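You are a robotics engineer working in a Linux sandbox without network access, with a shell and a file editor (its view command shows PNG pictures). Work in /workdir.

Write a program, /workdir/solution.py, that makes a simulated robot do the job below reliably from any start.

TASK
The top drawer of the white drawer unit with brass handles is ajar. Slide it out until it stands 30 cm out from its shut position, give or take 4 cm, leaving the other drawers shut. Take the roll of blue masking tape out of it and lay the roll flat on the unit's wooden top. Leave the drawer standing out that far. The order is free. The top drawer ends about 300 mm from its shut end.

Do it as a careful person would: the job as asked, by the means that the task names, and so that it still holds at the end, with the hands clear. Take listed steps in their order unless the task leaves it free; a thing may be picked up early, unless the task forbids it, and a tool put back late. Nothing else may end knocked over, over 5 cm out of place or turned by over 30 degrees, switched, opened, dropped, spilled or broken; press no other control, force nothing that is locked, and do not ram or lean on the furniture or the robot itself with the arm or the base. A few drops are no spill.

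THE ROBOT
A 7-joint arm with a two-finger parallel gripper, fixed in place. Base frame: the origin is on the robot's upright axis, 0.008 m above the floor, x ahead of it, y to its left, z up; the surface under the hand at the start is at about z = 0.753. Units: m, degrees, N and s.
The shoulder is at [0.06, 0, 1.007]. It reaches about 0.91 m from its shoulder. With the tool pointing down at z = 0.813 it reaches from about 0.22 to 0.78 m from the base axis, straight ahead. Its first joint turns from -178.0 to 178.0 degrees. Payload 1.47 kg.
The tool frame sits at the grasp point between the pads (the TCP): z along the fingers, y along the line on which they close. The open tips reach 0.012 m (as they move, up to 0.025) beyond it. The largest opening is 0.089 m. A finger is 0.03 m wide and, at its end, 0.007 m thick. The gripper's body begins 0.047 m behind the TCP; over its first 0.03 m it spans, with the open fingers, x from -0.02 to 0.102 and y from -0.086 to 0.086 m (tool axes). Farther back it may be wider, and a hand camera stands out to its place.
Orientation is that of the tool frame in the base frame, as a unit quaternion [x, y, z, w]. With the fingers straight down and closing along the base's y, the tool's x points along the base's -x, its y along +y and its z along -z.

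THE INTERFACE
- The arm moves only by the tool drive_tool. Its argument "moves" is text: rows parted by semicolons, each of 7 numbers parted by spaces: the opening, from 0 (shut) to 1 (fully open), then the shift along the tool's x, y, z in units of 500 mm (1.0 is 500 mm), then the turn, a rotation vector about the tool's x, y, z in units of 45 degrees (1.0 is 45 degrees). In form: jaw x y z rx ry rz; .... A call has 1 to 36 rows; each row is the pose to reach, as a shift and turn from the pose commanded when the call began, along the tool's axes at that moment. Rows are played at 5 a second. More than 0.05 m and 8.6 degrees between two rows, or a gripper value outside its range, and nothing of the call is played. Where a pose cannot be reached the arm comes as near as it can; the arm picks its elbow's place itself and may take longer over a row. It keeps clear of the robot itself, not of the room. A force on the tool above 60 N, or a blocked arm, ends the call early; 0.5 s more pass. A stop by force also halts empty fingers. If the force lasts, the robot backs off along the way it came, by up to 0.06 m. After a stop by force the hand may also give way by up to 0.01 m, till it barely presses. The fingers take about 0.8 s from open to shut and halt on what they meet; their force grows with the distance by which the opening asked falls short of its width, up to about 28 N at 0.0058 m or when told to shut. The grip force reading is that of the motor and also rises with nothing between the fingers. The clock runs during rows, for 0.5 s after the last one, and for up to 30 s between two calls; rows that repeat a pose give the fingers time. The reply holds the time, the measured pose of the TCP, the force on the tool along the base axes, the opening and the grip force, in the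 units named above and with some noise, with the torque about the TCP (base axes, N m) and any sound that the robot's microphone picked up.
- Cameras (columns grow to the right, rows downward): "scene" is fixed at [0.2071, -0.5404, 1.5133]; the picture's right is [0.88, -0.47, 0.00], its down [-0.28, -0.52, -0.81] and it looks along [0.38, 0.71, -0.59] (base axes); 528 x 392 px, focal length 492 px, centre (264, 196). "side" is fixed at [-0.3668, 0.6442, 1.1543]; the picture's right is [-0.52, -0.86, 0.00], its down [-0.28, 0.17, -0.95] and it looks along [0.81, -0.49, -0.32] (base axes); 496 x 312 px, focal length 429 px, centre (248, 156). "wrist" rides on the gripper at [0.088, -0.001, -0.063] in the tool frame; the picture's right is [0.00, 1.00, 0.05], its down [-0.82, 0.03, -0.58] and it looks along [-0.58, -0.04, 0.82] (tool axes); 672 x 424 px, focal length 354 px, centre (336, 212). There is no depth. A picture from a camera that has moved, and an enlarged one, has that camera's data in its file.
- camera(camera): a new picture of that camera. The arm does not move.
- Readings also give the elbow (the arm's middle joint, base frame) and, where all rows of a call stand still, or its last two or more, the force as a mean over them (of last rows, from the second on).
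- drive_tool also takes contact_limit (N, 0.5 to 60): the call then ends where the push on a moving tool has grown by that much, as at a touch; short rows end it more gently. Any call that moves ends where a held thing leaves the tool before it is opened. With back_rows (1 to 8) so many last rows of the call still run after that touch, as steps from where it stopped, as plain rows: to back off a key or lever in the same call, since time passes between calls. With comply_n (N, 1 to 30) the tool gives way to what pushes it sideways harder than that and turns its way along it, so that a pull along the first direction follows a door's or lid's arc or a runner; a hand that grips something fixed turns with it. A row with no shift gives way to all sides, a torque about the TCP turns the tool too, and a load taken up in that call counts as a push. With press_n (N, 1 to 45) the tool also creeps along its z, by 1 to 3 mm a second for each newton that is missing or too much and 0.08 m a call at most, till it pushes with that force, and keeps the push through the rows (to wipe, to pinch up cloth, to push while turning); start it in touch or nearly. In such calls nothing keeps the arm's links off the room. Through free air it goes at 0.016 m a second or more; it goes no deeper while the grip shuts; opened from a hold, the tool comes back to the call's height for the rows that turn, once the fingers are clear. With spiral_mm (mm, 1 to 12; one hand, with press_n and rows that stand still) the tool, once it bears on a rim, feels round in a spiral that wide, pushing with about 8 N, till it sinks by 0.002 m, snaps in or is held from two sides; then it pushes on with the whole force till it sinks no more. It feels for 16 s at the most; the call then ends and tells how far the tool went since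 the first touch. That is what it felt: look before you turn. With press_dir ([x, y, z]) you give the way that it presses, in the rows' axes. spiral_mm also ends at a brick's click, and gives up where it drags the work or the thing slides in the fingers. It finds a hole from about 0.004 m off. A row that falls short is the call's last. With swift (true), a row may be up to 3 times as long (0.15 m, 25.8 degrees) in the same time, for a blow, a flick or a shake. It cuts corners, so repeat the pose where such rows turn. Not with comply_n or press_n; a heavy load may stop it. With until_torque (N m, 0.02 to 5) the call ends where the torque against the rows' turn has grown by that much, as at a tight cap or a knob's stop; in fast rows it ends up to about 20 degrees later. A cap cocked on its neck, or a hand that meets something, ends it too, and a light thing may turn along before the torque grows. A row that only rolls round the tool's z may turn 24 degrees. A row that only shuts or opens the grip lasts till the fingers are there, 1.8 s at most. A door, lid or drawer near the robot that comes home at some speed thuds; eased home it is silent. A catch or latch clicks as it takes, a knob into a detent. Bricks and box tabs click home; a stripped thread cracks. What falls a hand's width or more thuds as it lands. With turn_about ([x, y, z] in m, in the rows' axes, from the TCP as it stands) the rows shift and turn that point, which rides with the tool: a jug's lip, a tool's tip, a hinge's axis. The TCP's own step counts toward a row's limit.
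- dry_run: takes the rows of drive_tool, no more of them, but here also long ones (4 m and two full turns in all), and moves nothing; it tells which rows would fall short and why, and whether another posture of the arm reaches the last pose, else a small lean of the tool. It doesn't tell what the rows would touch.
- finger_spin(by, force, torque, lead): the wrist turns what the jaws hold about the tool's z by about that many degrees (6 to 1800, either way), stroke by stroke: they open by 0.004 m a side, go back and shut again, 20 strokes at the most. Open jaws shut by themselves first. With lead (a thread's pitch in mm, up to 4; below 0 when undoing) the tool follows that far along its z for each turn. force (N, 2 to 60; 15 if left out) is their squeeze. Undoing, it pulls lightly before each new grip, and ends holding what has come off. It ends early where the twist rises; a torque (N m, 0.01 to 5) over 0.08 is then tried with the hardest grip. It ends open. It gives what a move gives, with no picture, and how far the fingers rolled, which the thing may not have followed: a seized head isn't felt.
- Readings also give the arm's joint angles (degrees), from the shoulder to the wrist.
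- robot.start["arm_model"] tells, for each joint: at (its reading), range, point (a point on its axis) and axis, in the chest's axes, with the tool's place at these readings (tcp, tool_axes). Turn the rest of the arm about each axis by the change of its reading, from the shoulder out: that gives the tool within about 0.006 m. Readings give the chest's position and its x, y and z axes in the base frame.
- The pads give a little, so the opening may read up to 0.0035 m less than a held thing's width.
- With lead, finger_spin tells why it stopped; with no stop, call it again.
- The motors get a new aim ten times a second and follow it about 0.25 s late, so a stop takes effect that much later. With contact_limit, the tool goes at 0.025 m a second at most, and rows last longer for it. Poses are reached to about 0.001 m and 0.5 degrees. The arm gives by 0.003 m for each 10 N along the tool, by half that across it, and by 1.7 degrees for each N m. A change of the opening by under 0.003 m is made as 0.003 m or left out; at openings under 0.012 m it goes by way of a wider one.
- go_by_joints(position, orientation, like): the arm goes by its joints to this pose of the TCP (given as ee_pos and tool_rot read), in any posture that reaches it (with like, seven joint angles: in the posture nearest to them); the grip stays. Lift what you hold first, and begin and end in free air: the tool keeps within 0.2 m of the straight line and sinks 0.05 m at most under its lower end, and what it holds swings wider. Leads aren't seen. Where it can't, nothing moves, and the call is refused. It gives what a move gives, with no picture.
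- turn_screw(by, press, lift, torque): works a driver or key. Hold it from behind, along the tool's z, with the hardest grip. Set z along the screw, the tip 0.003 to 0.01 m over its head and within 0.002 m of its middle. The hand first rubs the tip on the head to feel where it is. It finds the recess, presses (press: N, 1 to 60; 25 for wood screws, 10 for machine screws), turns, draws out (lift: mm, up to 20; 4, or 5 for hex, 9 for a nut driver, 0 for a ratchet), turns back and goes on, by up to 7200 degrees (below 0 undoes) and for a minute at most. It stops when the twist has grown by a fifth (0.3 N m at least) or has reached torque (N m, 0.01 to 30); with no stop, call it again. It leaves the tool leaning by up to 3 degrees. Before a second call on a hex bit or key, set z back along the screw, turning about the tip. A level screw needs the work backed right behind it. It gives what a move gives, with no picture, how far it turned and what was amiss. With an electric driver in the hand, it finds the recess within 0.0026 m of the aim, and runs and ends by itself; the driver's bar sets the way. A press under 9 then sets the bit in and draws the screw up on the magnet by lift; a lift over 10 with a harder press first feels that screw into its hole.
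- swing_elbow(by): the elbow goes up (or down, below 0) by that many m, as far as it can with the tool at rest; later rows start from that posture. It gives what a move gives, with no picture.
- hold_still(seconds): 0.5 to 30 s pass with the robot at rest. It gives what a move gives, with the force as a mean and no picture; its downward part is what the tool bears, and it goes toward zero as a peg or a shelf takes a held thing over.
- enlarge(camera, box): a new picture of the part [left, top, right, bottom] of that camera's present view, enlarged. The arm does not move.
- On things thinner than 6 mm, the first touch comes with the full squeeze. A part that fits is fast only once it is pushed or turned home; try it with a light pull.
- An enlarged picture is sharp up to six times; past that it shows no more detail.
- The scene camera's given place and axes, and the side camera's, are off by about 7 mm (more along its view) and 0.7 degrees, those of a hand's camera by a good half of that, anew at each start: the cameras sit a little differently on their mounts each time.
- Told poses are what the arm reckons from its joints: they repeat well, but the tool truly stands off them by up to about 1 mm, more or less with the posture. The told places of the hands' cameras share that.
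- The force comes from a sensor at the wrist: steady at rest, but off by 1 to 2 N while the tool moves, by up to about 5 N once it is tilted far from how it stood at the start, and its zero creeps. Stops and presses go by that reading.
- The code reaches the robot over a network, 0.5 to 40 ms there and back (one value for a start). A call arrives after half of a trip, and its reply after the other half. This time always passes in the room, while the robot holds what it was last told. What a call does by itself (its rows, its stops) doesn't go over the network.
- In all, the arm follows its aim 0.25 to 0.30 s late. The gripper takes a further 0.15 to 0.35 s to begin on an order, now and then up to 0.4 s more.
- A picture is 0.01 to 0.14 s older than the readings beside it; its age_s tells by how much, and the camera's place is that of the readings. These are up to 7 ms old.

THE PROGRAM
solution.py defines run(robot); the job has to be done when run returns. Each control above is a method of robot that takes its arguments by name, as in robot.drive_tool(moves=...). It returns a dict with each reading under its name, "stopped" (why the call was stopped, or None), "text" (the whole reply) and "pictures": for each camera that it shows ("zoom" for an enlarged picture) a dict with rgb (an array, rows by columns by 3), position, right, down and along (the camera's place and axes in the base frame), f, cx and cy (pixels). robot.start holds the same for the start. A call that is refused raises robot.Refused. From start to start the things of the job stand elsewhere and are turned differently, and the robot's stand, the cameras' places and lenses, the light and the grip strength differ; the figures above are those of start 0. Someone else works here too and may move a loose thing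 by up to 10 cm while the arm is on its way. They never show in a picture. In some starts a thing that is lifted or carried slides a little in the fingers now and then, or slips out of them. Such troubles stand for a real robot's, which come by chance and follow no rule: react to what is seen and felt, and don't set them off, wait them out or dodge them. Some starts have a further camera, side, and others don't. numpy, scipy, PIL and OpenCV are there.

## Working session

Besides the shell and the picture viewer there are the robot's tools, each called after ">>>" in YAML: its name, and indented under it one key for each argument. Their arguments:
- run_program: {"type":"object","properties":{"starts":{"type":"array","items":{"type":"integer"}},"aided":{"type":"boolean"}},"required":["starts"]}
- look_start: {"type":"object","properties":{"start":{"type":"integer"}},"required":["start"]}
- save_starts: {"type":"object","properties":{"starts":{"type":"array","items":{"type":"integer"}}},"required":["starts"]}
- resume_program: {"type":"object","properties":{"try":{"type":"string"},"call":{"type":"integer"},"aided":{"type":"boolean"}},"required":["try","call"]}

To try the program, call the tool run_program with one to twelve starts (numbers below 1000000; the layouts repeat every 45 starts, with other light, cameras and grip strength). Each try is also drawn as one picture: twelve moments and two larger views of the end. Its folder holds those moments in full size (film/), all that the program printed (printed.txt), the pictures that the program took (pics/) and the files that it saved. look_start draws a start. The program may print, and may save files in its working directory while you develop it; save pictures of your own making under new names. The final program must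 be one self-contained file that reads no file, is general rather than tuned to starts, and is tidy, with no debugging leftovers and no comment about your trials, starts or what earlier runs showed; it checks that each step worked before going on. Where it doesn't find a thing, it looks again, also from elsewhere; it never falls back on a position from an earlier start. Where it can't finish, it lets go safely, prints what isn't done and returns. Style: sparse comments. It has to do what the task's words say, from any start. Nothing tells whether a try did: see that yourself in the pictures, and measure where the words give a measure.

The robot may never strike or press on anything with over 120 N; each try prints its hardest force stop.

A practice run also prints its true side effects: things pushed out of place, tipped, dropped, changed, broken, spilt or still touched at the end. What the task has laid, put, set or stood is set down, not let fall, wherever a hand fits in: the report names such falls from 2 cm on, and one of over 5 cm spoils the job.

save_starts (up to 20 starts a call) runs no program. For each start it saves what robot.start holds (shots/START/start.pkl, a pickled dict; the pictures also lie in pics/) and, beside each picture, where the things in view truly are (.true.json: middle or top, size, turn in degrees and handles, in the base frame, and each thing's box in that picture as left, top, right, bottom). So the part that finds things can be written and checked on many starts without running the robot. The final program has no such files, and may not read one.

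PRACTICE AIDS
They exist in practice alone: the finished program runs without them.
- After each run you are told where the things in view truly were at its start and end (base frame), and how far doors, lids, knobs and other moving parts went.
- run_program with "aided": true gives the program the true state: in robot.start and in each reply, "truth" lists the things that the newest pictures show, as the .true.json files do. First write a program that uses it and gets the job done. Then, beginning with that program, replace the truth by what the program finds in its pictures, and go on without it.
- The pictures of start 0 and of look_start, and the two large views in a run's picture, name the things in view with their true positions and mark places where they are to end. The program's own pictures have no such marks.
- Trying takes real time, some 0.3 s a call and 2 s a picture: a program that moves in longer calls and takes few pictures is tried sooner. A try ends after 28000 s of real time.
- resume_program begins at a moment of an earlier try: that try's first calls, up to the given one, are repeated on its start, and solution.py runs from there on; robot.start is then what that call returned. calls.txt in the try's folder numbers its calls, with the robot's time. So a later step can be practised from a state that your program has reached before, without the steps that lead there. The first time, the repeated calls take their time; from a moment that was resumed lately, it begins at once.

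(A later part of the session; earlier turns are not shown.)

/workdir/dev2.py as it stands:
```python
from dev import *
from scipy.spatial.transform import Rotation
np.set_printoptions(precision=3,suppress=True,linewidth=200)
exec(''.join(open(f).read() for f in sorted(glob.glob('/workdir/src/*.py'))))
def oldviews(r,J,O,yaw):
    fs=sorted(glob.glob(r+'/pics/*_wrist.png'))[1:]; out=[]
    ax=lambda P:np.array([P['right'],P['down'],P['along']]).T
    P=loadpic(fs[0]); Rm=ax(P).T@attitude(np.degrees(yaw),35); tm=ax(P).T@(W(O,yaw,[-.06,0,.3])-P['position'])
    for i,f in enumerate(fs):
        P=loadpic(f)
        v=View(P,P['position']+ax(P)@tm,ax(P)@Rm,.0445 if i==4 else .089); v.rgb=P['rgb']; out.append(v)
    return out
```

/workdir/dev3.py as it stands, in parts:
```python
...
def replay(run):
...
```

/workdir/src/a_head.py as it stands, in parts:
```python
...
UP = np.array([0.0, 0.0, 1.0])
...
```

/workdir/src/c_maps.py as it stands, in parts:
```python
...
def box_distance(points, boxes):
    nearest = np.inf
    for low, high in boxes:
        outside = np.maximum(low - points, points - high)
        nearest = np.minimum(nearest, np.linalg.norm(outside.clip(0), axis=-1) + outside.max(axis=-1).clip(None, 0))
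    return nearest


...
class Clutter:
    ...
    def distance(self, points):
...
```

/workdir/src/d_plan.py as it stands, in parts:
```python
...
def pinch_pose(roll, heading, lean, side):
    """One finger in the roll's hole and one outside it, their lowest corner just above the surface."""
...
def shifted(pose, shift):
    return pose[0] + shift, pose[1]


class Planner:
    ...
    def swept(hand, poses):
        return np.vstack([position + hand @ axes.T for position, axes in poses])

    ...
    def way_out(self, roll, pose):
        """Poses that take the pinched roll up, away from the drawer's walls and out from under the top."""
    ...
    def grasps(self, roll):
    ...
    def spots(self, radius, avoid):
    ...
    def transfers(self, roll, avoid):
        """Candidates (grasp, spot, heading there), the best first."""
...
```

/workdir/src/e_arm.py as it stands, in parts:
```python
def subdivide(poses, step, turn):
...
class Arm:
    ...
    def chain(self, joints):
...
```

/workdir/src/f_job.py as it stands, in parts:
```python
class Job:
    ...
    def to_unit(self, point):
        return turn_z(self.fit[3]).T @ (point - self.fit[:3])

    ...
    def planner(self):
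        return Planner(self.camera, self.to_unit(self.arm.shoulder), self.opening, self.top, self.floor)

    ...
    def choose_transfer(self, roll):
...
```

```bash
cd /workdir && cat src/d_plan.py src/e_arm.py
```

```text
def shell(low, high, spacing):
    axes = [np.linspace(a, b, int(np.ceil(abs(b - a) / spacing)) + 1) for a, b in zip(low, high)]
    points = np.stack(np.meshgrid(*axes), axis=-1).reshape(-1, 3)
    return points[(np.isclose(points, low) | np.isclose(points, high)).any(axis=1)]


def hand_points(opening, camera):
    """The outside of the hand and wrist in the tool's frame."""
    half = opening / 2
    parts = [shell((-0.021, -0.052, -0.055), (0.021, 0.052, -0.047), 0.018),
             shell((-0.029, -0.052, -0.09), (0.029, 0.052, -0.055), 0.018),
             shell((-0.054, -0.022, -0.115), (-0.03, 0.022, -0.075), 0.025),
             shell((-0.04, -0.045, -0.29), (0.04, 0.045, -0.12), 0.03),
             shell((-0.022, -0.016, -0.03), (0.022, 0.016, 0.002), 0.022) @ camera[1].T + camera[0]]
    for side in (-1, 1):
        for out, z0, z1 in ((0.008, 0.015, TIP), (0.013, -0.019, 0.015), (0.03, -0.033, -0.019), (0.05, -0.06, -0.035)):
            parts.append(shell((-FINGER_HALF, side * half, z0), (FINGER_HALF, side * (half + out), z1), 0.017))
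    return np.vstack(parts)


def pinch_pose(roll, heading, lean, side):
    """One finger in the roll's hole and one outside it, their lowest corner just above the surface."""
    axes, angle = attitude(heading, lean), np.radians(lean)
    depth = ROLL_HEIGHT * roll[3] - TIP_GAP
    ahead = (depth * np.tan(angle) - 2 * FINGER_HALF * np.cos(angle)) / 2
    corner = roll[:3] + turn_z(np.radians(heading)) @ (ahead, side * 0.76 * roll[3], TIP_GAP)
    return corner - axes @ CORNER, axes


def reach_pose(corner, heading):
    """Shut fingers with their lowest corner at a point, as flat as passing under the top needs."""
    depth = corner[0] + 0.052 * abs(np.sin(np.radians(heading)))
    axes = attitude(heading, np.interp(depth, (0.01, 0.025, 0.04, 0.05, 0.06), (50, 60, 72, 77, 79)))
    return corner - axes @ CORNER, axes


def shifted(pose, shift):
    return pose[0] + shift, pose[1]


class Planner:
    """Chooses how to take the roll and where to lay it, in the unit's frame."""

    def __init__(self, camera, shoulder, opening, top, floor=None):
        self.shoulder, self.opening, self.top, self.floor = shoulder, opening, top, floor
        self.open_hand, self.shut_hand = hand_points(PINCH_OPENING, camera), hand_points(0.0, camera)
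        surroundings = [((-1, TOP_HALF + 0.06, -1), (1, 1, 1)),
                        ((0.1, -1, -1), (1, -TOP_HALF - 0.05, 0.13)),
                        ((-1, -1, -1), (1, -TOP_HALF, -0.01)),
                        ((-1, -1, -1), (-opening, 1, -0.01))]
        self.boxes = np.vstack([furniture(opening), surroundings])

    def room(self, points):
        return np.minimum(box_distance(points, self.boxes), self.top.distance(points)).min(axis=-1)

    def floor_room(self, points):
        return self.floor.distance(points).min() if self.floor else 1.0

    @staticmethod
    def swept(hand, poses):
        return np.vstack([position + hand @ axes.T for position, axes in poses])

    def bearing(self, points):
        return np.degrees(np.arctan2(points[..., 1] - self.shoulder[1], points[..., 0] - self.shoulder[0]))

    def stretch(self, positions, axes):
        """Distance from the shoulder to the wrist."""
        wrist = positions - 0.247 * axes[:, 2] - self.shoulder
        along = wrist @ axes[:, 2]
        return np.hypot(along, np.sqrt((wrist * wrist).sum(axis=-1) - along ** 2) - 0.076)

    def panel_pose(self, opening):
        poses = [(np.array([PANEL_SHUT - opening, y, PANEL_TOP + TIP - 0.018]), attitude(90))
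                 for y in (0.06, 0.09, 0.03, 0.12, 0.0, -0.03)]
        return max(poses, key=lambda pose: min(self.top.distance(self.swept(self.open_hand, [pose])).min(), 0.015))

    def way_out(self, roll, pose):
        """Poses that take the pinched roll up, away from the drawer's walls and out from under the top."""
        lift = 0.028 * UP
        if roll[2] > RAIL_BOTTOM:
            return [shifted(pose, lift)]
        low = np.array([RAIL_FRONT + BOX_WALL - self.opening, -BOX_HALF]) + roll[3]
        high = np.array([0.0, BOX_HALF]) - roll[3]
        clear = np.r_[roll[:2].clip(low + 0.018, high - 0.018) - roll[:2], 0]
        if clear[0] >= 0:
            return [shifted(pose, lift), shifted(pose, lift + clear)]
        back = pose[1][:, 2] * lift[2] / pose[1][2, 2]
        back[1] = np.clip(back[1], min(low[1] + 0.006 - roll[1], 0), max(high[1] - 0.006 - roll[1], 0))
        return [shifted(pose, back), shifted(pose, (min(back[0], clear[0]), clear[1], lift[2]))]

    def grasps(self, roll):
        found = []
        for lean, cost in ((0, 0.002), (20, 0.0), (35, 0.001), (45, 0.01)):
            for heading in range(-50, 181, 10):
                for side in (-1, 1):
                    pose = pinch_pose(roll, heading, lean, side)
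                    way = [pose] + self.way_out(roll, pose)
                    points = self.swept(self.open_hand, way + [shifted(way[-1], 0.04 * UP)])
                    room = self.room(points[points[:, 2] > roll[2] + 0.012])
                    if room > 0.004 and self.stretch(*pose) < MAX_STRETCH:
                        loose = self.floor_room(points)
                        score = (min(room, 0.015) + min(loose, 0.008) + 4 * min(loose, 0) - cost
                                 - 2e-5 * abs(heading - self.bearing(pose[0])))
                        found.append((score, heading, lean, side))
        return sorted(found, reverse=True)

    def spots(self, radius, avoid):
        points = grid(np.arange(0.04, 0.4, 0.006), np.arange(-0.198, 0.2, 0.006), 0.0).reshape(-1, 3)
        gap = self.top.distance(points) - radius
        margin = np.minimum(points[:, 0], TOP_HALF - np.abs(points[:, 1])) - radius
        score = (gap.clip(None, 0.025) + 2 * gap.clip(None, 0.01) + 0.5 * margin.clip(None, 0.025)
                 + 2 * margin.clip(None, 0.005) - 0.03 * points[:, 0])
        keep = (gap > 0.002) & (margin > -0.012)
        for place in avoid:
            score -= 0.05 * (np.linalg.norm(points[:, :2] - place[:2], axis=1) < 0.05)
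        return points[keep], score[keep]

    def placements(self, spots, radius, lean, side):
        found = []
        for heading in range(-75, 136, 15):
            offset, axes = pinch_pose(np.array([0, 0, 0, radius]), heading, lean, side)
            stretch = self.stretch(spots[0] + offset, axes)
            score = spots[1] - 0.3 * (stretch - 0.6).clip(0) - 6e-5 * np.abs(heading - self.bearing(spots[0]))
            chosen = [k for k in np.argsort(-score) if stretch[k] < MAX_STRETCH][:60]
            if chosen:
                hand = offset + self.open_hand @ axes.T
                room = self.room(spots[0][chosen, None] + hand[(hand[:, 2] > 0.015) & (hand[:, 2] < 0.15)])
                score = score[chosen] + room.clip(None, 0.015) + 2 * room.clip(None, 0.006)
                if room[score.argmax()] > 0:
                    found.append((score.max(), heading, np.r_[spots[0][chosen[score.argmax()]], radius]))
        return sorted(found, key=lambda entry: -entry[0])

    def carry(self, roll, grasp, spot, end_heading):
        """Poses from the pinch to just above the spot, as low as the things on the top allow."""
        heading, lean, side = grasp
        pose = pinch_pose(roll, *grasp)
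        way = self.way_out(roll, pose)
        start = roll[:2] + (way[-1][0] - pose[0])[:2]
        rim = np.array([turn_z(angle) @ (roll[3], 0, 0) for angle in np.arange(0, 6.3, 0.3)])
        levels = max(0.035, roll[2] + 0.028) + np.arange(0, 0.09, 0.01)
        over, heights = [], []
        for (x, y), angle in zip(np.linspace(start, spot[:2], 13), np.linspace(heading, end_heading, 13)):
            over.append(pinch_pose(np.array([x, y, 0, roll[3]]), angle, lean, side))
            points = np.vstack([rim + (x, y, 0), rim / 2 + (x, y, 0), self.swept(self.open_hand, over[-1:])])
            clear = self.top.distance(points + levels[:, None, None] * UP).min(axis=1).clip(None, 0.029)
            heights.append(levels[clear.argmax()])
        return way + [shifted(pose, height * UP) for pose, height in zip(over, ndimage.maximum_filter1d(heights, 3))]

    def transfers(self, roll, avoid):
        """Candidates (grasp, spot, heading there), the best first."""
        spots, placements, ranked = self.spots(roll[3], avoid), {}, []
        for score, heading, lean, side in self.grasps(roll):
            if (lean, side) not in placements:
                placements[lean, side] = self.placements(spots, roll[3], lean, side)[:4]
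            ranked += [(score + more, (heading, lean, side), spot, end) for more, end, spot in placements[lean, side]]
        return [entry[1:] for entry in sorted(ranked, key=lambda entry: -entry[0])]

    def drag(self, roll):
        """Heading, and the way of a fingertip that draws the roll out by the top of its near wall; or None."""
        best, edge = (-np.inf, None), roll[0] - roll[3]
        for heading, length, aside in itertools.product((-25, -20, -15, -10, -5, -2, 5), (0.02, 0.04, 0.06, 0.08, 0.1),
                                                        (0.0, 0.02, -0.02, 0.04, -0.04, 0.06)):
            reach = UNDER_TOP - 0.052 * abs(np.sin(np.radians(heading)))
            start = np.array([np.clip(reach, edge + 0.005, edge + 0.01), roll[1], roll[2] + ROLL_HEIGHT * roll[3]])
            way = np.linspace(0, 1, 25)[:, None] * (-length, aside, 0)
            hand = self.swept(self.shut_hand, [reach_pose(corner, heading) for corner in start + way[::4]])
            room = min(box_distance(hand, self.boxes[2:]).min(), self.top.distance(hand).min())
            if edge > reach + 0.012 or room < 0.001 or abs(roll[1] + aside) + roll[3] > BOX_HALF + 0.005:
                continue
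            gap = self.floor_room(roll[:3] + way[6:]) - roll[3]
            score = (3 * min(reach - edge, 0.008) + min(room, 0.008) + min(self.floor_room(hand), 0.004)
                     + 0.3 * min(gap, 0.01) + min(gap, 0) - 0.1 * abs(roll[0] - length + 0.04)
                     - 0.05 * abs(aside) - 0.08 * max(0, -0.04 - roll[1] - aside) - 1e-4 * abs(heading + 12))
            if score > best[0]:
                best = (score, (heading, start + way))
        return best[1]


def subdivide(poses, step, turn):
    out = []
    for (p0, r0), (p1, r1) in zip(poses, poses[1:]):
        vector = Rotation.from_matrix(r0.T @ r1).as_rotvec()
        count = int(max(np.linalg.norm(p1 - p0) / step, np.degrees(np.linalg.norm(vector)) / turn)) + 1
        for t in np.arange(1, count + 1) / count:
            out.append((p0 + t * (p1 - p0), r0 @ Rotation.from_rotvec(t * vector).as_matrix()))
    return out


class Arm:
    """Moves and kinematics in the base frame. A pose is (TCP position, tool axes)."""

    def __init__(self, robot):
        self.robot, self.reply = robot, robot.start
        self.opening = JAW_MAX
        model, chest = robot.start["arm_model"], np.array(robot.start["chest position"])
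        self.rest, self.limits = np.array(model["at"]), np.array(model["range"])
        self.pivots, self.spindles = chest + model["point"], np.array(model["axis"])
        self.rest_pose = chest + model["tcp"], np.array(model["tool_axes"]).T
        self.shoulder = self.pivots[0]

    @property
    def pose(self):
        return np.array(self.reply["ee_pos"]), Rotation.from_quat(self.reply["tool_rot"]).as_matrix()

    @property
    def joints(self):
        return np.array(self.reply["joint angles"])

    @property
    def width(self):
        return self.reply["grip_width"]

    def follow(self, poses, step=0.04, turn=7.0, **options):
        """Drive through the poses; False if the move was stopped on the way."""
        poses = subdivide([self.pose] + list(poses), step, turn)
        for first in range(0, len(poses), 36):
            position, axes = self.pose
            rows = [[self.opening / JAW_MAX, *(axes.T @ (p - position) / 0.5),
                     *(Rotation.from_matrix(axes.T @ r).as_rotvec(degrees=True) / 45)]
                    for p, r in poses[first:first + 36]]
            moves = "; ".join(" ".join(f"{value:.5f}" for value in row) for row in rows)
            self.reply = self.robot.drive_tool(moves=moves, **options)
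            if self.reply["stopped"]:
                return False
        return True

    def grip(self, opening):
        self.opening = min(opening, JAW_MAX)
        self.follow([self.pose] * 2)

    def look(self):
        self.reply = self.robot.hold_still(seconds=0.5)
        picture = self.robot.camera(camera="wrist")["pictures"]["wrist"]
        return View(picture, *self.pose, self.width)

    def raise_elbow(self):
        """Bring the elbow back up if it has swung out to one side."""
        pivots = self.chain(self.joints)[2] - self.shoulder
        sideways = np.cross(UP, pivots[4])
        if abs(pivots[3] @ sideways) > 0.12 * np.linalg.norm(sideways):
            try:
                self.reply = self.robot.swing_elbow(by=0.2)
            except self.robot.Refused:
                pass

    def unwind_to(self, pose):
        """Reach a pose in free air with the elbow up and the wrist unwound."""
        bearing = np.degrees(np.arctan2(*(pose[0] - self.shoulder)[1::-1]))
        for _ in range(2):
            try:
                self.reply = self.robot.go_by_joints(
                    position=pose[0].tolist(), orientation=Rotation.from_matrix(pose[1]).as_quat().tolist(),
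                    like=[float(bearing), -30, 0, 110, 0, 60, 0])
                return not self.reply["stopped"]
            except self.robot.Refused:
                position, axes = self.pose
                if not self.follow([(position, axes @ turn_z(-np.radians(self.joints[6])))]):
                    return False
                self.raise_elbow()
        return self.follow([pose])

    def chain(self, joints):
        turns = Rotation.from_rotvec(self.spindles * np.radians(joints - self.rest)[:, None]).as_matrix()
        rotation, shift, pivots, spindles = np.eye(3), np.zeros(3), [], []
        for pivot, spindle, turn in zip(self.pivots, self.spindles, turns):
            pivots.append(rotation @ pivot + shift)
            spindles.append(rotation @ spindle)
            rotation = rotation @ turn
            shift = pivots[-1] - rotation @ pivot
        return rotation @ self.rest_pose[0] + shift, rotation @ self.rest_pose[1], np.array(pivots), np.array(spindles)

    def rehearse(self, poses, joints):
        """The joints after following the poses, or None if the arm would be strained."""
        for goal, goal_axes in subdivide([self.chain(joints)[:2]] + list(poses), 0.03, 6.0):
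            for _ in range(3):
                position, axes, pivots, spindles = self.chain(joints)
                error = np.r_[4 * (goal - position), Rotation.from_matrix(goal_axes @ axes.T).as_rotvec()]
                jacobian = np.hstack([4 * np.cross(spindles, position - pivots), spindles]).T
                damped = jacobian @ jacobian.T + 1e-3 * np.eye(6)
                joints = joints + np.degrees(jacobian.T @ np.linalg.solve(damped, error))
            slack = np.minimum(joints - self.limits[:, 0], self.limits[:, 1] - joints)
            if np.linalg.norm(error) > 0.005 or slack.min() < 12 or joints[5] < 8 or pivots[3, 2] < self.shoulder[2]:
                return None
        return joints
```

```bash
cd /workdir && cat src/f_job.py; cat trace.py; cat drop.py; cat s.sh
```

```text
class Job:
    def __init__(self, robot):
        self.arm = Arm(robot)
        position, axes = self.arm.pose
        view = View(robot.start["pictures"]["wrist"], position, axes, self.arm.width)
        self.camera = axes.T @ (view.position - position), axes.T @ view.axes
        self.fit = self.white = self.top = self.floor = self.opening = self.radius = None
        self.views, self.bad_spots = [], []
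        self.widest = 0.42

    def to_base(self, pose):
        turn = turn_z(self.fit[3])
        return self.fit[:3] + turn @ pose[0], turn @ pose[1]

    def to_unit(self, point):
        return turn_z(self.fit[3]).T @ (point - self.fit[:3])

    @property
    def pose(self):
        position, axes = self.arm.pose
        return self.to_unit(position), turn_z(self.fit[3]).T @ axes

    @property
    def corner(self):
        position, axes = self.pose
        return position + axes @ CORNER

    def planner(self):
        return Planner(self.camera, self.to_unit(self.arm.shoulder), self.opening, self.top, self.floor)

    def move(self, *poses, **options):
        return self.arm.follow([self.to_base(pose) for pose in poses], **options)

    def feel(self, *poses, limit=4.0, step=0.005):
        """Move slowly; True if the way was free."""
        return self.move(*poses, step=step, turn=3.0, contact_limit=limit)

    def travel(self, pose):
        """Go to a pose in free air, passing above the things on the top."""
        here = self.pose
        way = [shifted(end, max(0.0, 0.12 - end[0][2]) * UP) for end in (here, pose)] + [pose]
        if not self.move(*way):
            raise Failure("the arm met something on its way")
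        self.arm.raise_elbow()

    def unwind(self):
        """Turn the shoulder back once it has wound up toward its stop."""
        if abs(self.arm.joints[0]) > 120:
            pose = np.array([-0.06, -0.06, 0.25]), attitude(50, 10)
            self.travel(pose)
            if not self.arm.unwind_to(self.to_base(pose)):
                raise Failure("the arm met something on its way")
            self.arm.raise_elbow()

    def look_from(self, position, heading, lean):
        self.travel((np.array(position, float), attitude(heading, lean)))
        return self.arm.look()

    def find_unit(self):
        arm, views, score = self.arm, [], 0.0
        first = 25 if arm.pose[0][1] > 0 else -25
        for bearing in (first, 0, -first, -2 * first, 2 * first):
            pose = arm.shoulder + turn_z(np.radians(bearing)) @ (0.37, 0, 0.15), attitude(bearing, 42)
            if not (arm.follow([pose]) if views else arm.unwind_to(pose)):
                raise Failure("the arm met something while looking for the drawer unit")
            views.append(arm.look())
            score, fit = search_unit(views, arm.shoulder)
            if score > 3.4:
                break
        if score < 2.6:
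            raise Failure("the drawer unit wasn't found")
        self.fit = fit
        for place in (((-0.06, 0, 0.3), 0, 35), *TOP_VIEWS, ((0, 0, 0.2), 90, 10)):
            self.views.append(self.look_from(*place))
            self.fit, agreement = refine_unit(self.views, self.fit)
        if agreement < 0.5:
            raise Failure("the drawer unit's edges weren't made out")
        panel = grid([PANEL_SHUT - self.fit[10]], np.arange(-0.2, 0.2, 0.01), PANEL_TOP)
        self.white = np.nanmedian(self.views[0].read(panel, self.fit)[0], axis=0)
        self.opening = self.fit[10]
        self.top = map_top(self.views, self.fit)

    def feel_height(self):
        """Touch the panel's upper face, since the pictures leave the height a few millimetres in doubt."""
        pose = self.planner().panel_pose(self.opening)
        self.arm.opening = 0.0
        self.travel(shifted(pose, 0.045 * UP))
        self.views.append(self.arm.look())
        if self.feel(pose, limit=3.0, step=0.002):
            raise Failure("the drawer's front wasn't where it was seen")
        height = self.arm.pose[0][2] - TIP - PANEL_TOP
        self.move(shifted(self.pose, 0.015 * UP))
        self.fit, _ = refine_unit(self.views, self.fit, height)
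        self.opening = self.fit[10]
        self.top = map_top(self.views[:-1], self.fit)

    def take_panel(self):
        for _ in range(3):
            pose = self.planner().panel_pose(self.opening)
            gap = self.opening - PANEL_SHUT - PANEL_THICK / 2
            self.arm.opening = float(np.clip(gap + 0.008, 0.028, 0.07))
            above = shifted(pose, 0.035 * UP)
            if np.linalg.norm(above[0] - self.pose[0]) > 0.03:
                self.travel(above)
            self.arm.grip(self.arm.opening)
            if self.feel(above, pose, limit=5.0):
                opened = self.arm.opening
                self.arm.grip(0.0)
                if abs(self.arm.width - PANEL_THICK) < 0.005:
                    return
                self.arm.grip(opened)
            self.look_at_drawer()
        raise Failure("the drawer's front couldn't be gripped")

    def slide_drawer(self, target):
        """Slide the drawer by its front; the robot's own stand may stop it short."""
        self.take_panel()
        position, axes = self.pose

        def at(opening):
            return np.array([PANEL_SHUT - opening, *position[1:]]), axes

        if target < self.opening or self.opening < 0.24:
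            self.move(at(target if target < self.opening else 0.25), step=0.012)
        if target > self.opening:
            free = self.feel(at(target), limit=8.0)
            if not free and PANEL_SHUT - self.pose[0][0] < GOAL - 0.03:
                free = self.feel(at(target), limit=30.0)
            if not free or np.dot(self.arm.reply["force"], turn_z(self.fit[3])[:, 0]) > 6:
                self.move(shifted(self.pose, (0.002, 0, 0)))
                self.widest = PANEL_SHUT - self.pose[0][0]
        self.opening = PANEL_SHUT - self.pose[0][0]
        self.arm.grip(0.04)
        self.move(shifted(self.pose, 0.05 * UP))

    def look_at_drawer(self):
        view = self.look_from((-self.opening / 2, 0.02, 0.22), 90, 22)
        seen = measure_opening(view, self.fit, self.opening)
        if seen is not None and abs(seen - self.opening) > 0.005:
            self.opening = seen
        return view, seen

    def spot_roll(self, views, level, near=None):
        return find_roll(views, self.fit, self.white, self.opening, level, self.radius, near)

    def locate_roll(self):
        """Look into the drawer, under the top and on the top."""
        views = [self.look_at_drawer()[0]]
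        roll, _ = self.spot_roll(views, FLOOR)
        if roll is None or roll[0] > -0.03:
            views.append(self.look_from((-0.16, 0, 0.06), 170, -25))
            self.travel((np.array([-0.15, 0, 0.12]), attitude(80)))
        else:
            views.append(self.look_from((roll[0], np.clip(roll[1], -0.05, 0.05), 0.12), 110, 5))
        roll, quality = self.spot_roll(views, FLOOR)
        if roll is None:
            views = [self.look_from(*place) for place in (((0, 0, 0.3), 0, 35), *TOP_VIEWS)]
            roll, _ = self.spot_roll(views, 0.0)
            return None if roll is None else self.inspect_top(roll)
        if self.radius is None and quality > 0.7 and roll[0] < 0.05:
            self.radius = roll[3]
        if roll[2] < FLOOR + 0.006:
            roll[2] = FLOOR
        self.floor = map_floor(views, self.fit, self.opening, roll)
        return roll

    def inspect_top(self, place):
        """The roll near a place on the top, seen from two sides."""
        x, y = min(place[0], 0.29), np.clip(place[1], -0.1, 0.06)
        views = [self.look_from((x - 0.05, y + aside, 0.2), 10, 40) for aside in (-0.08, 0.08)]
        return self.spot_roll(views, 0.0, place)[0]

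    def lies_well(self, roll):
        inside = min(roll[0], TOP_HALF - abs(roll[1])) - roll[3]
        return abs(roll[2]) < 0.008 and inside > -0.018 and self.top.distance(roll[:3] * (1, 1, 0)) > roll[3] - 0.006

    def choose_transfer(self, roll):
        planner, reached = self.planner(), {}
        for grasp, spot, heading in planner.transfers(roll, self.bad_spots)[:240]:
            pose = pinch_pose(roll, *grasp)
            way_in = planner.way_out(roll, pose)[::-1] + [pose]
            if grasp not in reached:
                way = [shifted(way_in[0], max(0.0, 0.12 - way_in[0][0][2]) * UP)] + way_in
                reached[grasp] = self.arm.rehearse(map(self.to_base, way), self.arm.joints)
            if reached[grasp] is not None:
                way = planner.carry(roll, grasp, spot, heading) + [pinch_pose(spot, heading, *grasp[1:])]
                if self.arm.rehearse(map(self.to_base, way), reached[grasp]) is not None:
                    return way_in, way, spot
        return None

    def draw_out(self, roll):
        """Rest the shut fingertips on a roll that lies too deep to pinch, and draw it forward."""
        plan = self.planner().drag(roll)
        if plan is None:
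            raise Failure("the roll lies too far back in the drawer to be reached")
        heading, way = plan

        def hover(corner):
            return [np.array([x, corner[1], corner[2] + np.interp(x, (0.0, 0.05), (0.008, 0.003))])
                    for x in np.linspace(min(corner[0] - 0.01, -0.04), corner[0], 25)]

        inward, swung = hover(way[0]), (np.array([-0.07, 0.0, 0.12]), attitude(-25, 50))
        self.arm.opening = 0.0
        self.travel(swung)
        self.travel(reach_pose(inward[0] + 0.025 * UP, heading))
        if not self.feel(*(reach_pose(corner, heading) for corner in inward), limit=3.0):
            self.move(shifted(self.pose, (-0.001, 0, 0)))
        unloaded = self.arm.reply["force"][2]
        resting = not self.feel(shifted(self.pose, (way[0, 2] - 0.006 - self.corner[2]) * UP), limit=3.0, step=0.002)
        start = self.corner
        if resting and start[0] > way[0, 0] - 0.02:
            outward = [reach_pose(corner, heading) for corner in way + start - way[0]]
            self.move(*outward[:1] * 6, *outward, step=0.01,
                      press_n=float(max(4.0 + unloaded, 1.0)), press_dir=(-self.pose[1][2]).tolist())
        end = np.r_[self.corner[:2], way[0, 2]]
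        self.feel(*(reach_pose(corner, heading) for corner in hover(end)[::-1]), limit=8.0)
        self.travel(swung)

    def pick(self, roll, way_in):
        self.arm.opening = PINCH_OPENING
        self.travel(shifted(way_in[0], 0.04 * UP))
        again, _ = find_roll([self.arm.look()], self.fit, self.white, self.opening, roll[2], roll[3])
        if again is None or np.linalg.norm(again[:2] - roll[:2]) > 0.008:
            return False
        self.feel(*way_in)
        if np.linalg.norm(self.pose[0] - way_in[-1][0]) < 0.008:
            self.arm.grip(0.0)
            if 0.014 < self.arm.width < 0.036:
                return True
            self.arm.grip(PINCH_OPENING)
        self.feel(shifted(self.pose, (way_in[0][0][2] - self.pose[0][2]) * UP), limit=8.0)
        self.feel(way_in[0], limit=15.0)
        return False

    def lay(self, way):
        """Carry the roll over and set it down; False if it was lost on the way."""
        if not self.move(*way[:-1], step=0.02, turn=5.0) or self.arm.width < 0.012:
            if self.arm.width >= 0.012:
                self.set_down()
            return False
        self.feel(shifted(way[-1], -0.008 * UP), limit=3.0, step=0.004)
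        if self.arm.width >= 0.012 and self.pose[0][2] > way[-1][0][2] + 0.004:
            self.feel(way[-1], limit=10.0, step=0.003)
        self.let_go()
        return True

    def set_down(self):
        self.feel(shifted(self.pose, (FLOOR - self.corner[2]) * UP))
        self.let_go()

    def let_go(self):
        self.arm.grip(max(self.arm.width + 0.016, 0.04))
        self.feel(shifted(self.pose, -0.045 * self.pose[1][:, 2]), limit=15.0)

    def move_roll(self):
        last_drag, futile = np.full(2, np.inf), 0
        for _ in range(20):
            roll = self.locate_roll()
            in_drawer = roll is None or roll[2] < RAIL_BOTTOM
            depth = 0.15 if roll is None else roll[0]
            if in_drawer and depth > -0.025 and self.opening < self.widest - 0.008:
                self.slide_drawer(min(self.opening + depth + 0.075, self.widest + 0.003))
                continue
            if roll is None:
                raise Failure("the roll of tape wasn't found")
            self.unwind()
            plan = self.choose_transfer(roll)
            if plan is not None:
                way_in, way, spot = plan
                if self.pick(roll, way_in) and self.lay(way):
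                    laid = self.inspect_top(spot)
                    if laid is not None and self.lies_well(laid):
                        return
                    self.bad_spots.append(spot)
            elif in_drawer and depth > -0.07:
                futile += np.linalg.norm(roll[:2] - last_drag) < 0.004
                if futile > 2:
                    raise Failure("the roll didn't follow the fingertips")
                last_drag = roll[:2]
                self.draw_out(roll)
            elif in_drawer or not self.lies_well(roll):
                raise Failure("there is no safe way to take the roll and lay it down")
            else:
                return
        raise Failure("the roll didn't come to lie flat on the top")

    def set_drawer(self):
        for attempt in range(4):
            target = min(GOAL, self.widest - 0.004)
            _, seen = self.look_at_drawer()
            if abs(self.opening - target) < 0.01 and (seen is not None or attempt):
                break
            self.slide_drawer(target)
        if abs(self.opening - GOAL) > 0.037:
            raise Failure(f"the drawer stands {100 * self.opening:.0f} cm out")

    def open_drawer(self):
        self.find_unit()
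        self.feel_height()
        self.slide_drawer(GOAL)

    def withdraw(self):
        if self.arm.opening == 0.0 and self.arm.width > 0.012:
            self.set_down()
        if self.fit is not None:
            if self.corner[2] < 0 and self.corner[0] > -0.03:
                self.feel(shifted(self.pose, (-0.03 - self.corner[0], 0, 0)), limit=15.0)
            self.feel(shifted(self.pose, max(0.0, 0.2 - self.pose[0][2]) * UP), limit=15.0)

    def attempt(self, step):
        try:
            step()
            return True
        except (Failure, self.arm.robot.Refused) as trouble:
            print(f"Stopped: {trouble}")
            if step != self.withdraw:
                self.attempt(self.withdraw)
            return False


def run(robot):
    job = Job(robot)
    opened = job.attempt(job.open_drawer)
    roll_laid = opened and job.attempt(job.move_roll)
    drawer_set = opened and job.attempt(job.set_drawer)
    if not roll_laid:
        print("Not done: the roll of tape doesn't lie flat on the unit's top.")
    if not drawer_set:
        print("Not done: the top drawer doesn't stand 30 cm out.")
    if roll_laid and drawer_set:
        print(f"Done: the roll lies on the top and the drawer stands {100 * job.opening:.0f} cm out.")


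# ---- dev tracing
import functools, pickle, time
np.set_printoptions(precision=3, suppress=True, linewidth=200)
_L = open('log.txt', 'w'); _J = []; _V = []
def _log(*a): print(*a, file=_L, flush=True)
def _wrap(cls, name, after):
    f = getattr(cls, name)
    def g(s, *a, **k):
        t = time.process_time(); r = f(s, *a, **k); after(s, a, k, r, time.process_time() - t); return r
    setattr(cls, name, g)
def _follow(s, a, k, r, t):
    j = _J[0]; R = s.reply
    p = j.pose[0] if j.fit is not None else s.pose[0]
    miss = np.linalg.norm(s.pose[0] - a[0][-1][0])
    _log('   ', R['clock'], p, 'miss %.0f' % (miss * 1000), np.round(R['joint angles']).astype(int), 'F', R['force'], 'w', R['grip_width'], k.get('contact_limit', ''), (R['stopped'] or '')[8:60], 'SHORT' if 'reach' in R['text'] else '')
def _look(s, a, k, r, t):
    _V.append((s.pose, s.width)); _log('  pic', len(_V)); j = _J[0]
    pickle.dump(dict(V=_V, fit=j.fit, white=j.white, camera=j.camera), open('state.pkl', 'wb'))
_wrap(Job, '__init__', lambda s, a, k, r, t: _J.append(s))
_wrap(Arm, 'follow', _follow); _wrap(Arm, 'look', _look)
for _n in 'find_unit feel_height slide_drawer locate_roll inspect_top lies_well draw_out pick lay set_drawer'.split():
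    _wrap(Job, _n, lambda s, a, k, r, t, n=_n: _log(n, r, 'opening %.3f' % s.opening, s.fit if n in ('find_unit', 'feel_height') else ''))
_wrap(Job, 'look_at_drawer', lambda s, a, k, r, t: _log(' seen opening', r[1]))
def _ang(R): return int(round(np.degrees(np.arctan2(R[1, 0], R[0, 0])))), int(round(np.degrees(np.arcsin(R[2, 0]))))
_wrap(Job, 'choose_transfer', lambda s, a, k, r, t: _log('plan', r and (_ang(r[0][-1][1]), _ang(r[1][-1][1]), r[2], 'h %.3f' % (r[1][-2][0][2] - r[1][-1][0][2])), '%.1fs' % t))
_wrap(Planner, 'drag', lambda s, a, k, r, t: _log('dragplan', r and (r[0], r[1][0], r[1][-1])))
def _fn(name, fmt):
    f = globals()[name]
    def g(*a, **k):
        r = f(*a, **k); _log(' ' + name, fmt(r)); return r
    globals()[name] = g
_fn('search_unit', lambda r: (round(float(r[0]), 2), r[1][:4])); _fn('refine_unit', lambda r: (r[0][:4], round(float(r[1]), 2))); _fn('find_roll', lambda r: (r[0], round(float(r[1]), 2)))

_wrap(Arm, 'unwind_to', lambda s, a, k, r, t: _log('unwound', r, s.joints, s.reply['elbow']))

# ---- dev: let the roll go once on the way, to exercise the recovery
_lay = Job.lay; _n = []
def _droplay(s, way):
    if _n: return _lay(s, way)
    _n.append(1)
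    X = _DROPS[int(abs(s.arm.robot.start['ee_pos'][0]) * 1e4) % len(_DROPS)]
    p0, R0 = s.pose; c = R0.T @ (_R[-1][:3] - p0)
    rows = subdivide([s.pose] + way[:-1], .006, 5)
    k = next(i for i, (p, R) in enumerate(rows) if ((p + R @ c)[0] > X and (p + R @ c)[2] > .02) or i == len(rows) - 1)
    s.move(*rows[:k:3], rows[k]); s.arm.grip(.05); s.move(shifted(s.pose, .04 * UP)); s.arm.grip(0.0); _log('locate DROP at', X, rows[k][0] + rows[k][1] @ c)
    return False
Job.lay = _droplay; _R = []
_wrap(Job, 'locate_roll', lambda s, a, k, r, t: _R.append(r))
for d in "$@"; do echo == $d; grep -E '^(plan|locate|inspect|pick False|lay False|dragplan|lies_well False)|SHORT|left the|blocked' $d/log.txt | cut -c1-140; done
```

```bash
cd /workdir && cat runs/028_start5/log.txt | cut -c1-170; cat dev3.py; cat t20.py; cat t21.py; python t20.py 028_start5 028_start2 028_start14 028_start8; ls runs/028_start5 runs/028_start5/pics
```

```text
unwound True [ -4.9 -55.6  18.9 143.2  31.4  51.4 -24.4] [-0.1509, 0.0351, 1.2138]
  pic 1
 search_unit (3.97, array([ 0.502,  0.211,  0.777, -0.052]))
    7.4 [-0.06  0.    0.3 ] miss 1 [-14 -40  43 138  13  43  25] F [0.0, 0.1, 0.1] w 0.0888   
  pic 2
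 refine_unit (array([ 0.499,  0.207,  0.79 , -0.038]), 0.86)
    12.0 [0.12  0.08  0.269] miss 1 [ 26   6   3 109 -26  32  40] F [0.2, 0.1, 0.3] w 0.0888   
  pic 3
 refine_unit (array([ 0.499,  0.206,  0.79 , -0.039]), 0.87)
    15.1 [ 0.21 -0.09  0.25] miss 0 [ 14  11  -4 107 -17  25  26] F [-0.2, 0.0, 0.4] w 0.0888   
  pic 4
 refine_unit (array([ 0.5  ,  0.206,  0.79 , -0.038]), 0.88)
    19.9 [ 0.    -0.     0.201] miss 2 [ 12  -1   9 115  11  62 -72] F [0.0, -0.4, -0.1] w 0.0888   
  pic 5
 refine_unit (array([ 0.502,  0.209,  0.79 , -0.037]), 0.88)
find_unit None opening 0.059 [ 0.502  0.209  0.79  -0.037 -0.002 -0.002  0.     0.    -0.001  0.     0.059]
    24.3 [-0.044  0.06   0.029] miss 1 [ 20  16  15 124  -6  41 -49] F [0.0, -0.2, 0.0] w 0.0   
  pic 6
    29.4 [-0.045  0.06  -0.   ] miss 15 [ 20  19  14 125  -8  37 -48] F [0.2, -0.6, 0.9] w 0.0 3.0 in row 18: the force on the tool changed by as much  
    30.2 [-0.044  0.06   0.014] miss 1 [ 20  17  14 125  -7  39 -49] F [0.1, -0.4, 0.0] w 0.0   
 refine_unit (array([ 0.502,  0.209,  0.787, -0.037]), 0.83)
feel_height None opening 0.059 [ 0.502  0.209  0.787 -0.037 -0.002 -0.002  0.003 -0.001 -0.002 -0.     0.059]
    32.1 [-0.045  0.06   0.017] miss 0 [ 20  17  14 125  -7  39 -49] F [0.1, -0.4, 0.0] w 0.0432   
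    34.5 [-0.045  0.06  -0.015] miss 0 [ 20  22  14 125  -8  34 -48] F [0.2, -0.4, 0.2] w 0.0432 5.0  
    36.0 [-0.044  0.06  -0.015] miss 0 [ 20  21  14 126  -9  34 -48] F [0.3, -0.1, 0.2] w 0.0181   
    39.8 [-0.236  0.06  -0.015] miss 1 [ 29   1  24 154  -1  24 -34] F [-0.9, -1.5, 0.8] w 0.0181   
    42.4 [-0.285  0.06  -0.015] miss 0 [ 33  -3  28 159   4  23 -31] F [0.1, -3.4, 1.6] w 0.0181 8.0  
    43.7 [-0.285  0.061 -0.015] miss 1 [ 33  -3  28 159   4  23 -30] F [0.1, -0.5, -0.1] w 0.04   
    44.7 [-0.285  0.061  0.035] miss 0 [ 36 -14  26 158  11  36 -36] F [-0.1, -0.4, 0.2] w 0.04   
slide_drawer None opening 0.300 
    47.1 [-0.149  0.02   0.22 ] miss 1 [ 33 -29  -3 142  20  57 -67] F [0.0, -0.7, 0.0] w 0.04   
  pic 7
 seen opening 0.30309793008236874
 find_roll (array([-0.075, -0.04 , -0.105,  0.054]), 0.81)
    50.1 [-0.075 -0.039  0.12 ] miss 1 [ 31  -8  -8 137   5  51 -88] F [0.2, -0.3, 0.3] w 0.04   
  pic 8
 find_roll (array([-0.074, -0.041, -0.107,  0.055]), 0.8)
locate_roll [-0.074 -0.041 -0.105  0.055] opening 0.300 
plan None 1.0s
    56.5 [-0.075 -0.038  0.2  ] miss 0 [ 30 -14  -7 128   4  65 -86] F [0.0, -0.2, 0.0] w 0.04 15.0  
    58.2 [-0.15   0.019  0.219] miss 1 [ 32 -29  -3 142  21  57 -68] F [0.0, -0.3, 0.1] w 0.04   
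  pic 9
 seen opening 0.30309793008236874
set_drawer None opening 0.300 
from dev2 import *
import pickle
class Rb: pass
def replay(run):
    st=pickle.load(open(f'runs/{run}/state.pkl','rb')); fs=sorted(glob.glob(f'runs/{run}/pics/*_wrist.png'))[1:]
    vs=[]
    for f,(pose,w) in zip(fs,st['V']):
        P=loadpic(f); v=View(P,*pose,w); v.rgb=P['rgb']; v.tool=pose; vs.append(v)
    rb=Rb(); rb.start,_=load_start(4); job=Job(rb); job.fit=st['fit']; job.white=st['white']; job.camera=st['camera']
    n=open(f'runs/{run}/log.txt').read().count('search_unit')
    job.views=vs[n:n+5]; job.top=map_top(vs[n:n+4],job.fit)
    return job,vs[n:]
from dev3 import *
import sys
ims=[]
for run in sys.argv[1:]:
    job,vs=replay(run)
    pts=grid(np.arange(0.006, 0.52, CELL), np.arange(0.008 - TOP_HALF, TOP_HALF - 0.007, CELL), 0.0)
    v=vs[0]; im=cv2.remap(v.rgb,v.project(pts,job.fit).astype(np.float32),None,cv2.INTER_LINEAR)
    v=vs[2]; im2=cv2.remap(v.rgb,v.project(pts,job.fit).astype(np.float32),None,cv2.INTER_LINEAR)
    im=np.where(im.sum(2,keepdims=True)>0,im,im2)
    im=cv2.resize(im,None,fx=2,fy=2)
    for (f,h) in job.top.layers:
        c={.021:(0,255,0),.065:(255,255,0),.25:(255,0,0)}.get(h,(0,255,255))
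        cs,_=cv2.findContours(cv2.resize((f<0).astype(np.uint8),None,fx=2,fy=2),cv2.RETR_LIST,cv2.CHAIN_APPROX_NONE); cv2.drawContours(im,cs,-1,c,1)
    ims.append(np.ascontiguousarray(im[::-1,::-1]))
sheet(ims,4,'pics/m.png',sys.argv[1:])
p,R=reach_pose(np.array([.078,-.013,-.081]),-5); H=hand_points(0,job.camera); w=p+H@R.T; w=w[(w[:,2]>0)&(w[:,0]>0)]; print(w.min(0),w.max(0))
from dev3 import *
import sys
from multiprocessing import Pool
def one(run):
    job,vs=replay(run); job.opening=.31
    q=np.array([20,-26,0,142,0,48,-50.]); q[0]=np.degrees(job.fit[3])+40
    job.arm.reply=dict(job.arm.reply); job.arm.reply['joint angles']=job.arm.rehearse([job.to_base((np.array([-.15,0,.12]),attitude(80)))],q)
    out=run+'\n'
    for x in (.13,.08,.04,.015,-.02,-.08,-.215):
        row=''
        for y in (.12,.06,0,-.06,-.12):
            roll=np.array([x,y,FLOOR,.057]); p=job.choose_transfer(roll)
            if p: R=p[0][-1][1]; row+='%5d/%2d'%(round(np.degrees(np.arctan2(R[1,0],R[0,0]))),round(np.degrees(np.arcsin(R[2,0]))))
            else: d=job.planner().drag(roll); row+='   d%4d'%d[0] if d else '    NONE'
        out+='%6.3f'%x+row+'\n'
    return out
with Pool(2) as P: print(*P.map(one,sys.argv[1:]))
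[ 0.001 -0.032  0.019] [0.025 0.014 0.064]
runs/028_start5:
calls.txt
film
film.png
log.txt
pics
printed.txt
solution.py
state.pkl

runs/028_start5/pics:
000_scene.json
000_scene.png
000_side.json
000_side.png
000_wrist.json
000_wrist.png
003_wrist.json
003_wrist.png
008_wrist.json
008_wrist.png
012_wrist.json
012_wrist.png
015_wrist.json
015_wrist.png
019_wrist.json
019_wrist.png
023_wrist.json
023_wrist.png
038_wrist.json
038_wrist.png
041_wrist.json
041_wrist.png
046_wrist.json
046_wrist.png
```

View /workdir/pics/m.png

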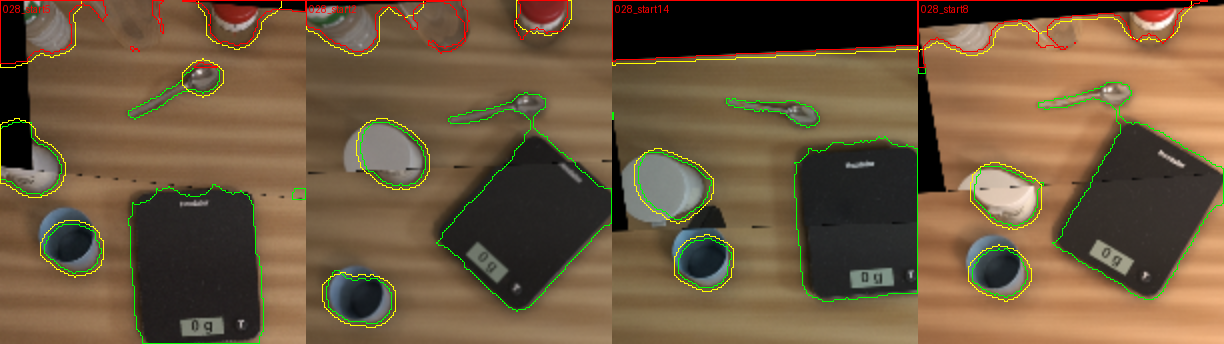

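```bash
cd /workdir && cat > t24.py <<'E'
from dev3 import *
import sys
job,vs=replay('028_start5'); job.opening=.30
job.arm.reply=dict(job.arm.reply); job.arm.reply['joint angles']=[31,-8,-8,137,5,51,-88.]
roll=np.array([-0.074,-0.041,-0.105,0.055])
P=job.planner()
g=P.grasps(roll); print(len(g), g[:5])
s=P.spots(roll[3],[]); print(len(s[0])); k=np.argsort(-s[1])[:5]; print(s[0][k], s[1][k])
T=P.transfers(roll,[]); print(len(T))
for t in T[:10]: print(t)
print(job.choose_transfer(roll) is not None)
print(P.shoulder)
E
python t24.py
```

```text
8 [(np.float64(0.015819865091100112), -10, 35, 1), (np.float64(0.014967876576796997), -20, 35, 1), (np.float64(0.012346810496839179), 0, 35, 1), (np.float64(0.011781960773422723), -30, 35, 1), (np.float64(0.009346241727741754), 0, 45, 1)]
402
[[ 0.316 -0.156  0.   ]
 [ 0.316 -0.15   0.   ]
 [ 0.316 -0.144  0.   ]
 [ 0.316 -0.138  0.   ]
 [ 0.322 -0.156  0.   ]] [0.058 0.058 0.058 0.058 0.058]
32
((-10, 35, 1), array([ 0.316, -0.156,  0.   ,  0.055]), 0)
((-10, 35, 1), array([ 0.316, -0.138,  0.   ,  0.055]), 15)
((-20, 35, 1), array([ 0.316, -0.156,  0.   ,  0.055]), 0)
((-10, 35, 1), array([ 0.316, -0.156,  0.   ,  0.055]), -15)
((-20, 35, 1), array([ 0.316, -0.138,  0.   ,  0.055]), 15)
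((-10, 35, 1), array([ 0.316, -0.138,  0.   ,  0.055]), 30)
((-20, 35, 1), array([ 0.316, -0.156,  0.   ,  0.055]), -15)
((-20, 35, 1), array([ 0.316, -0.138,  0.   ,  0.055]), 30)
((0, 35, 1), array([ 0.316, -0.156,  0.   ,  0.055]), 0)
((0, 35, 1), array([ 0.316, -0.138,  0.   ,  0.055]), 15)
False
[-0.434 -0.225  0.22 ]
```

```bash
cd /workdir && cat >> t24.py <<'E'
print(g)
def rehearse_dbg(self, poses, joints):
    for goal, goal_axes in subdivide([self.chain(joints)[:2]] + list(poses), 0.03, 6.0):
        for _ in range(3):
            position, axes, pivots, spindles = self.chain(joints)
            error = np.r_[4 * (goal - position), Rotation.from_matrix(goal_axes @ axes.T).as_rotvec()]
            jacobian = np.hstack([4 * np.cross(spindles, position - pivots), spindles]).T
            damped = jacobian @ jacobian.T + 1e-3 * np.eye(6)
            joints = joints + np.degrees(jacobian.T @ np.linalg.solve(damped, error))
        slack = np.minimum(joints - self.limits[:, 0], self.limits[:, 1] - joints)
        if np.linalg.norm(error) > 0.005 or slack.min() < 12 or joints[5] < 8 or pivots[3, 2] < self.shoulder[2]:
            print('   fail at', job.to_unit(goal), np.round(joints), 'err %.4f'%np.linalg.norm(error), np.round(slack)); return None
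    return joints
print(job.arm.limits)
for s_,*grasp in g:
    pose=pinch_pose(roll,*grasp); way_in=P.way_out(roll,pose)[::-1]+[pose]
    way=[shifted(way_in[0], max(0.0, 0.12 - way_in[0][0][2]) * UP)] + way_in
    print(grasp); r=rehearse_dbg(job.arm,map(job.to_base,way),job.arm.joints); print('  ',r)
# why do the others fail
for lean in (0,20,35):
  for heading in range(-50,181,20):
    o=[]
    for side in (-1,1):
        pose = pinch_pose(roll, heading, lean, side)
        way = [pose] + P.way_out(roll, pose)
        points = P.swept(P.open_hand, way + [shifted(way[-1], 0.04 * UP)]); pts=points[points[:, 2] > roll[2] + 0.012]
        o.append('%6.3f %6.3f'%(box_distance(pts,P.boxes).min(),P.top.distance(pts).min()))
    print(lean,heading,o)
E
python t24.py | tail -62
```

```text
 [ -95.  178.]
 [-175.  175.]]
[-10, 35, 1]
   fail at [-0.074  0.001  0.038] [-51. -27.  90. 155. -22.   4.  78.] err 0.0002 [124.  89.  85.  26. 153.  99.  97.]
   None
[-20, 35, 1]
   fail at [-0.067  0.001 -0.016] [-73. -32. 112. 148. -35.   5. 103.] err 0.0003 [102.  84.  63.  33. 140. 100.  72.]
   None
[0, 35, 1]
   fail at [-0.081  0.001  0.093] [-23. -26.  63. 160.  -7.   7.  52.] err 0.0005 [152.  90. 112.  21. 168. 102. 123.]
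   None
[-30, 35, 1]
   fail at [-0.06  -0.001  0.066] [-34.   6.  75. 140. -61.  45. 120.] err 0.0062 [141. 112. 100.  41. 114. 133.  55.]
   None
[0, 45, 1]
   fail at [-0.08  -0.016  0.118] [ 17. -21.  14. 162.  10.   7. -22.] err 0.0001 [158.  95. 161.  19. 165. 102. 153.]
   None
[10, 45, 1]
   fail at [-0.084 -0.017  0.118] [ 24. -21.   7. 163.  19.   8. -35.] err 0.0001 [151.  95. 168.  18. 156. 103. 140.]
   None
[20, 45, 1]
   fail at [-0.089 -0.017  0.118] [ 30. -22.   2. 163.  27.   8. -46.] err 0.0000 [145.  94. 173.  18. 148. 103. 129.]
   None
[-10, 45, 1]
   fail at [-0.075 -0.015  0.118] [  6. -21.  26. 162.  -0.   6.  -3.] err 0.0001 [169.  95. 149.  19. 175. 101. 172.]
   None
0 -50 [' 0.014 -0.021', '-0.012 -0.031']
0 -30 ['-0.006 -0.031', '-0.013 -0.031']
0 -10 ['-0.010 -0.031', '-0.013 -0.030']
0 10 ['-0.015 -0.031', '-0.008 -0.028']
0 30 ['-0.015 -0.030', '-0.007 -0.021']
0 50 ['-0.015 -0.028', ' 0.013 -0.021']
0 70 ['-0.015 -0.027', ' 0.040 -0.021']
0 90 ['-0.015 -0.026', ' 0.043 -0.021']
0 110 ['-0.015 -0.026', ' 0.040 -0.024']
0 130 ['-0.004 -0.024', ' 0.041 -0.021']
0 150 ['-0.000 -0.021', ' 0.031 -0.024']
0 170 [' 0.010 -0.021', ' 0.023 -0.024']
20 -50 [' 0.044 -0.004', '-0.006 -0.008']
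20 -30 [' 0.023 -0.008', ' 0.013 -0.008']
20 -10 [' 0.013 -0.008', ' 0.013 -0.008']
20 10 [' 0.013 -0.012', ' 0.015 -0.012']
20 30 [' 0.013 -0.030', ' 0.023 -0.021']
20 50 ['-0.006 -0.032', ' 0.041 -0.024']
20 70 ['-0.008 -0.032', ' 0.046 -0.027']
20 90 ['-0.016 -0.033', ' 0.043 -0.027']
20 110 ['-0.016 -0.033', ' 0.032 -0.028']
20 130 ['-0.015 -0.033', ' 0.025 -0.030']
20 150 ['-0.007 -0.033', ' 0.008 -0.033']
20 170 ['-0.001 -0.033', '-0.001 -0.033']
35 -50 [' 0.060  0.003', '-0.004 -0.009']
35 -30 [' 0.048 -0.003', ' 0.021  0.006']
35 -10 [' 0.030 -0.012', ' 0.035  0.010']
35 10 [' 0.018 -0.012', ' 0.045  0.003']
35 30 [' 0.016 -0.028', ' 0.053 -0.009']
35 50 ['-0.004 -0.030', ' 0.060 -0.024']
35 70 ['-0.008 -0.031', ' 0.050 -0.027']
35 90 ['-0.015 -0.031', ' 0.039 -0.027']
35 110 ['-0.015 -0.032', ' 0.027 -0.030']
35 130 ['-0.014 -0.032', ' 0.004 -0.031']
35 150 ['-0.014 -0.032', '-0.008 -0.032']
35 170 ['-0.011 -0.032', '-0.008 -0.032']
```

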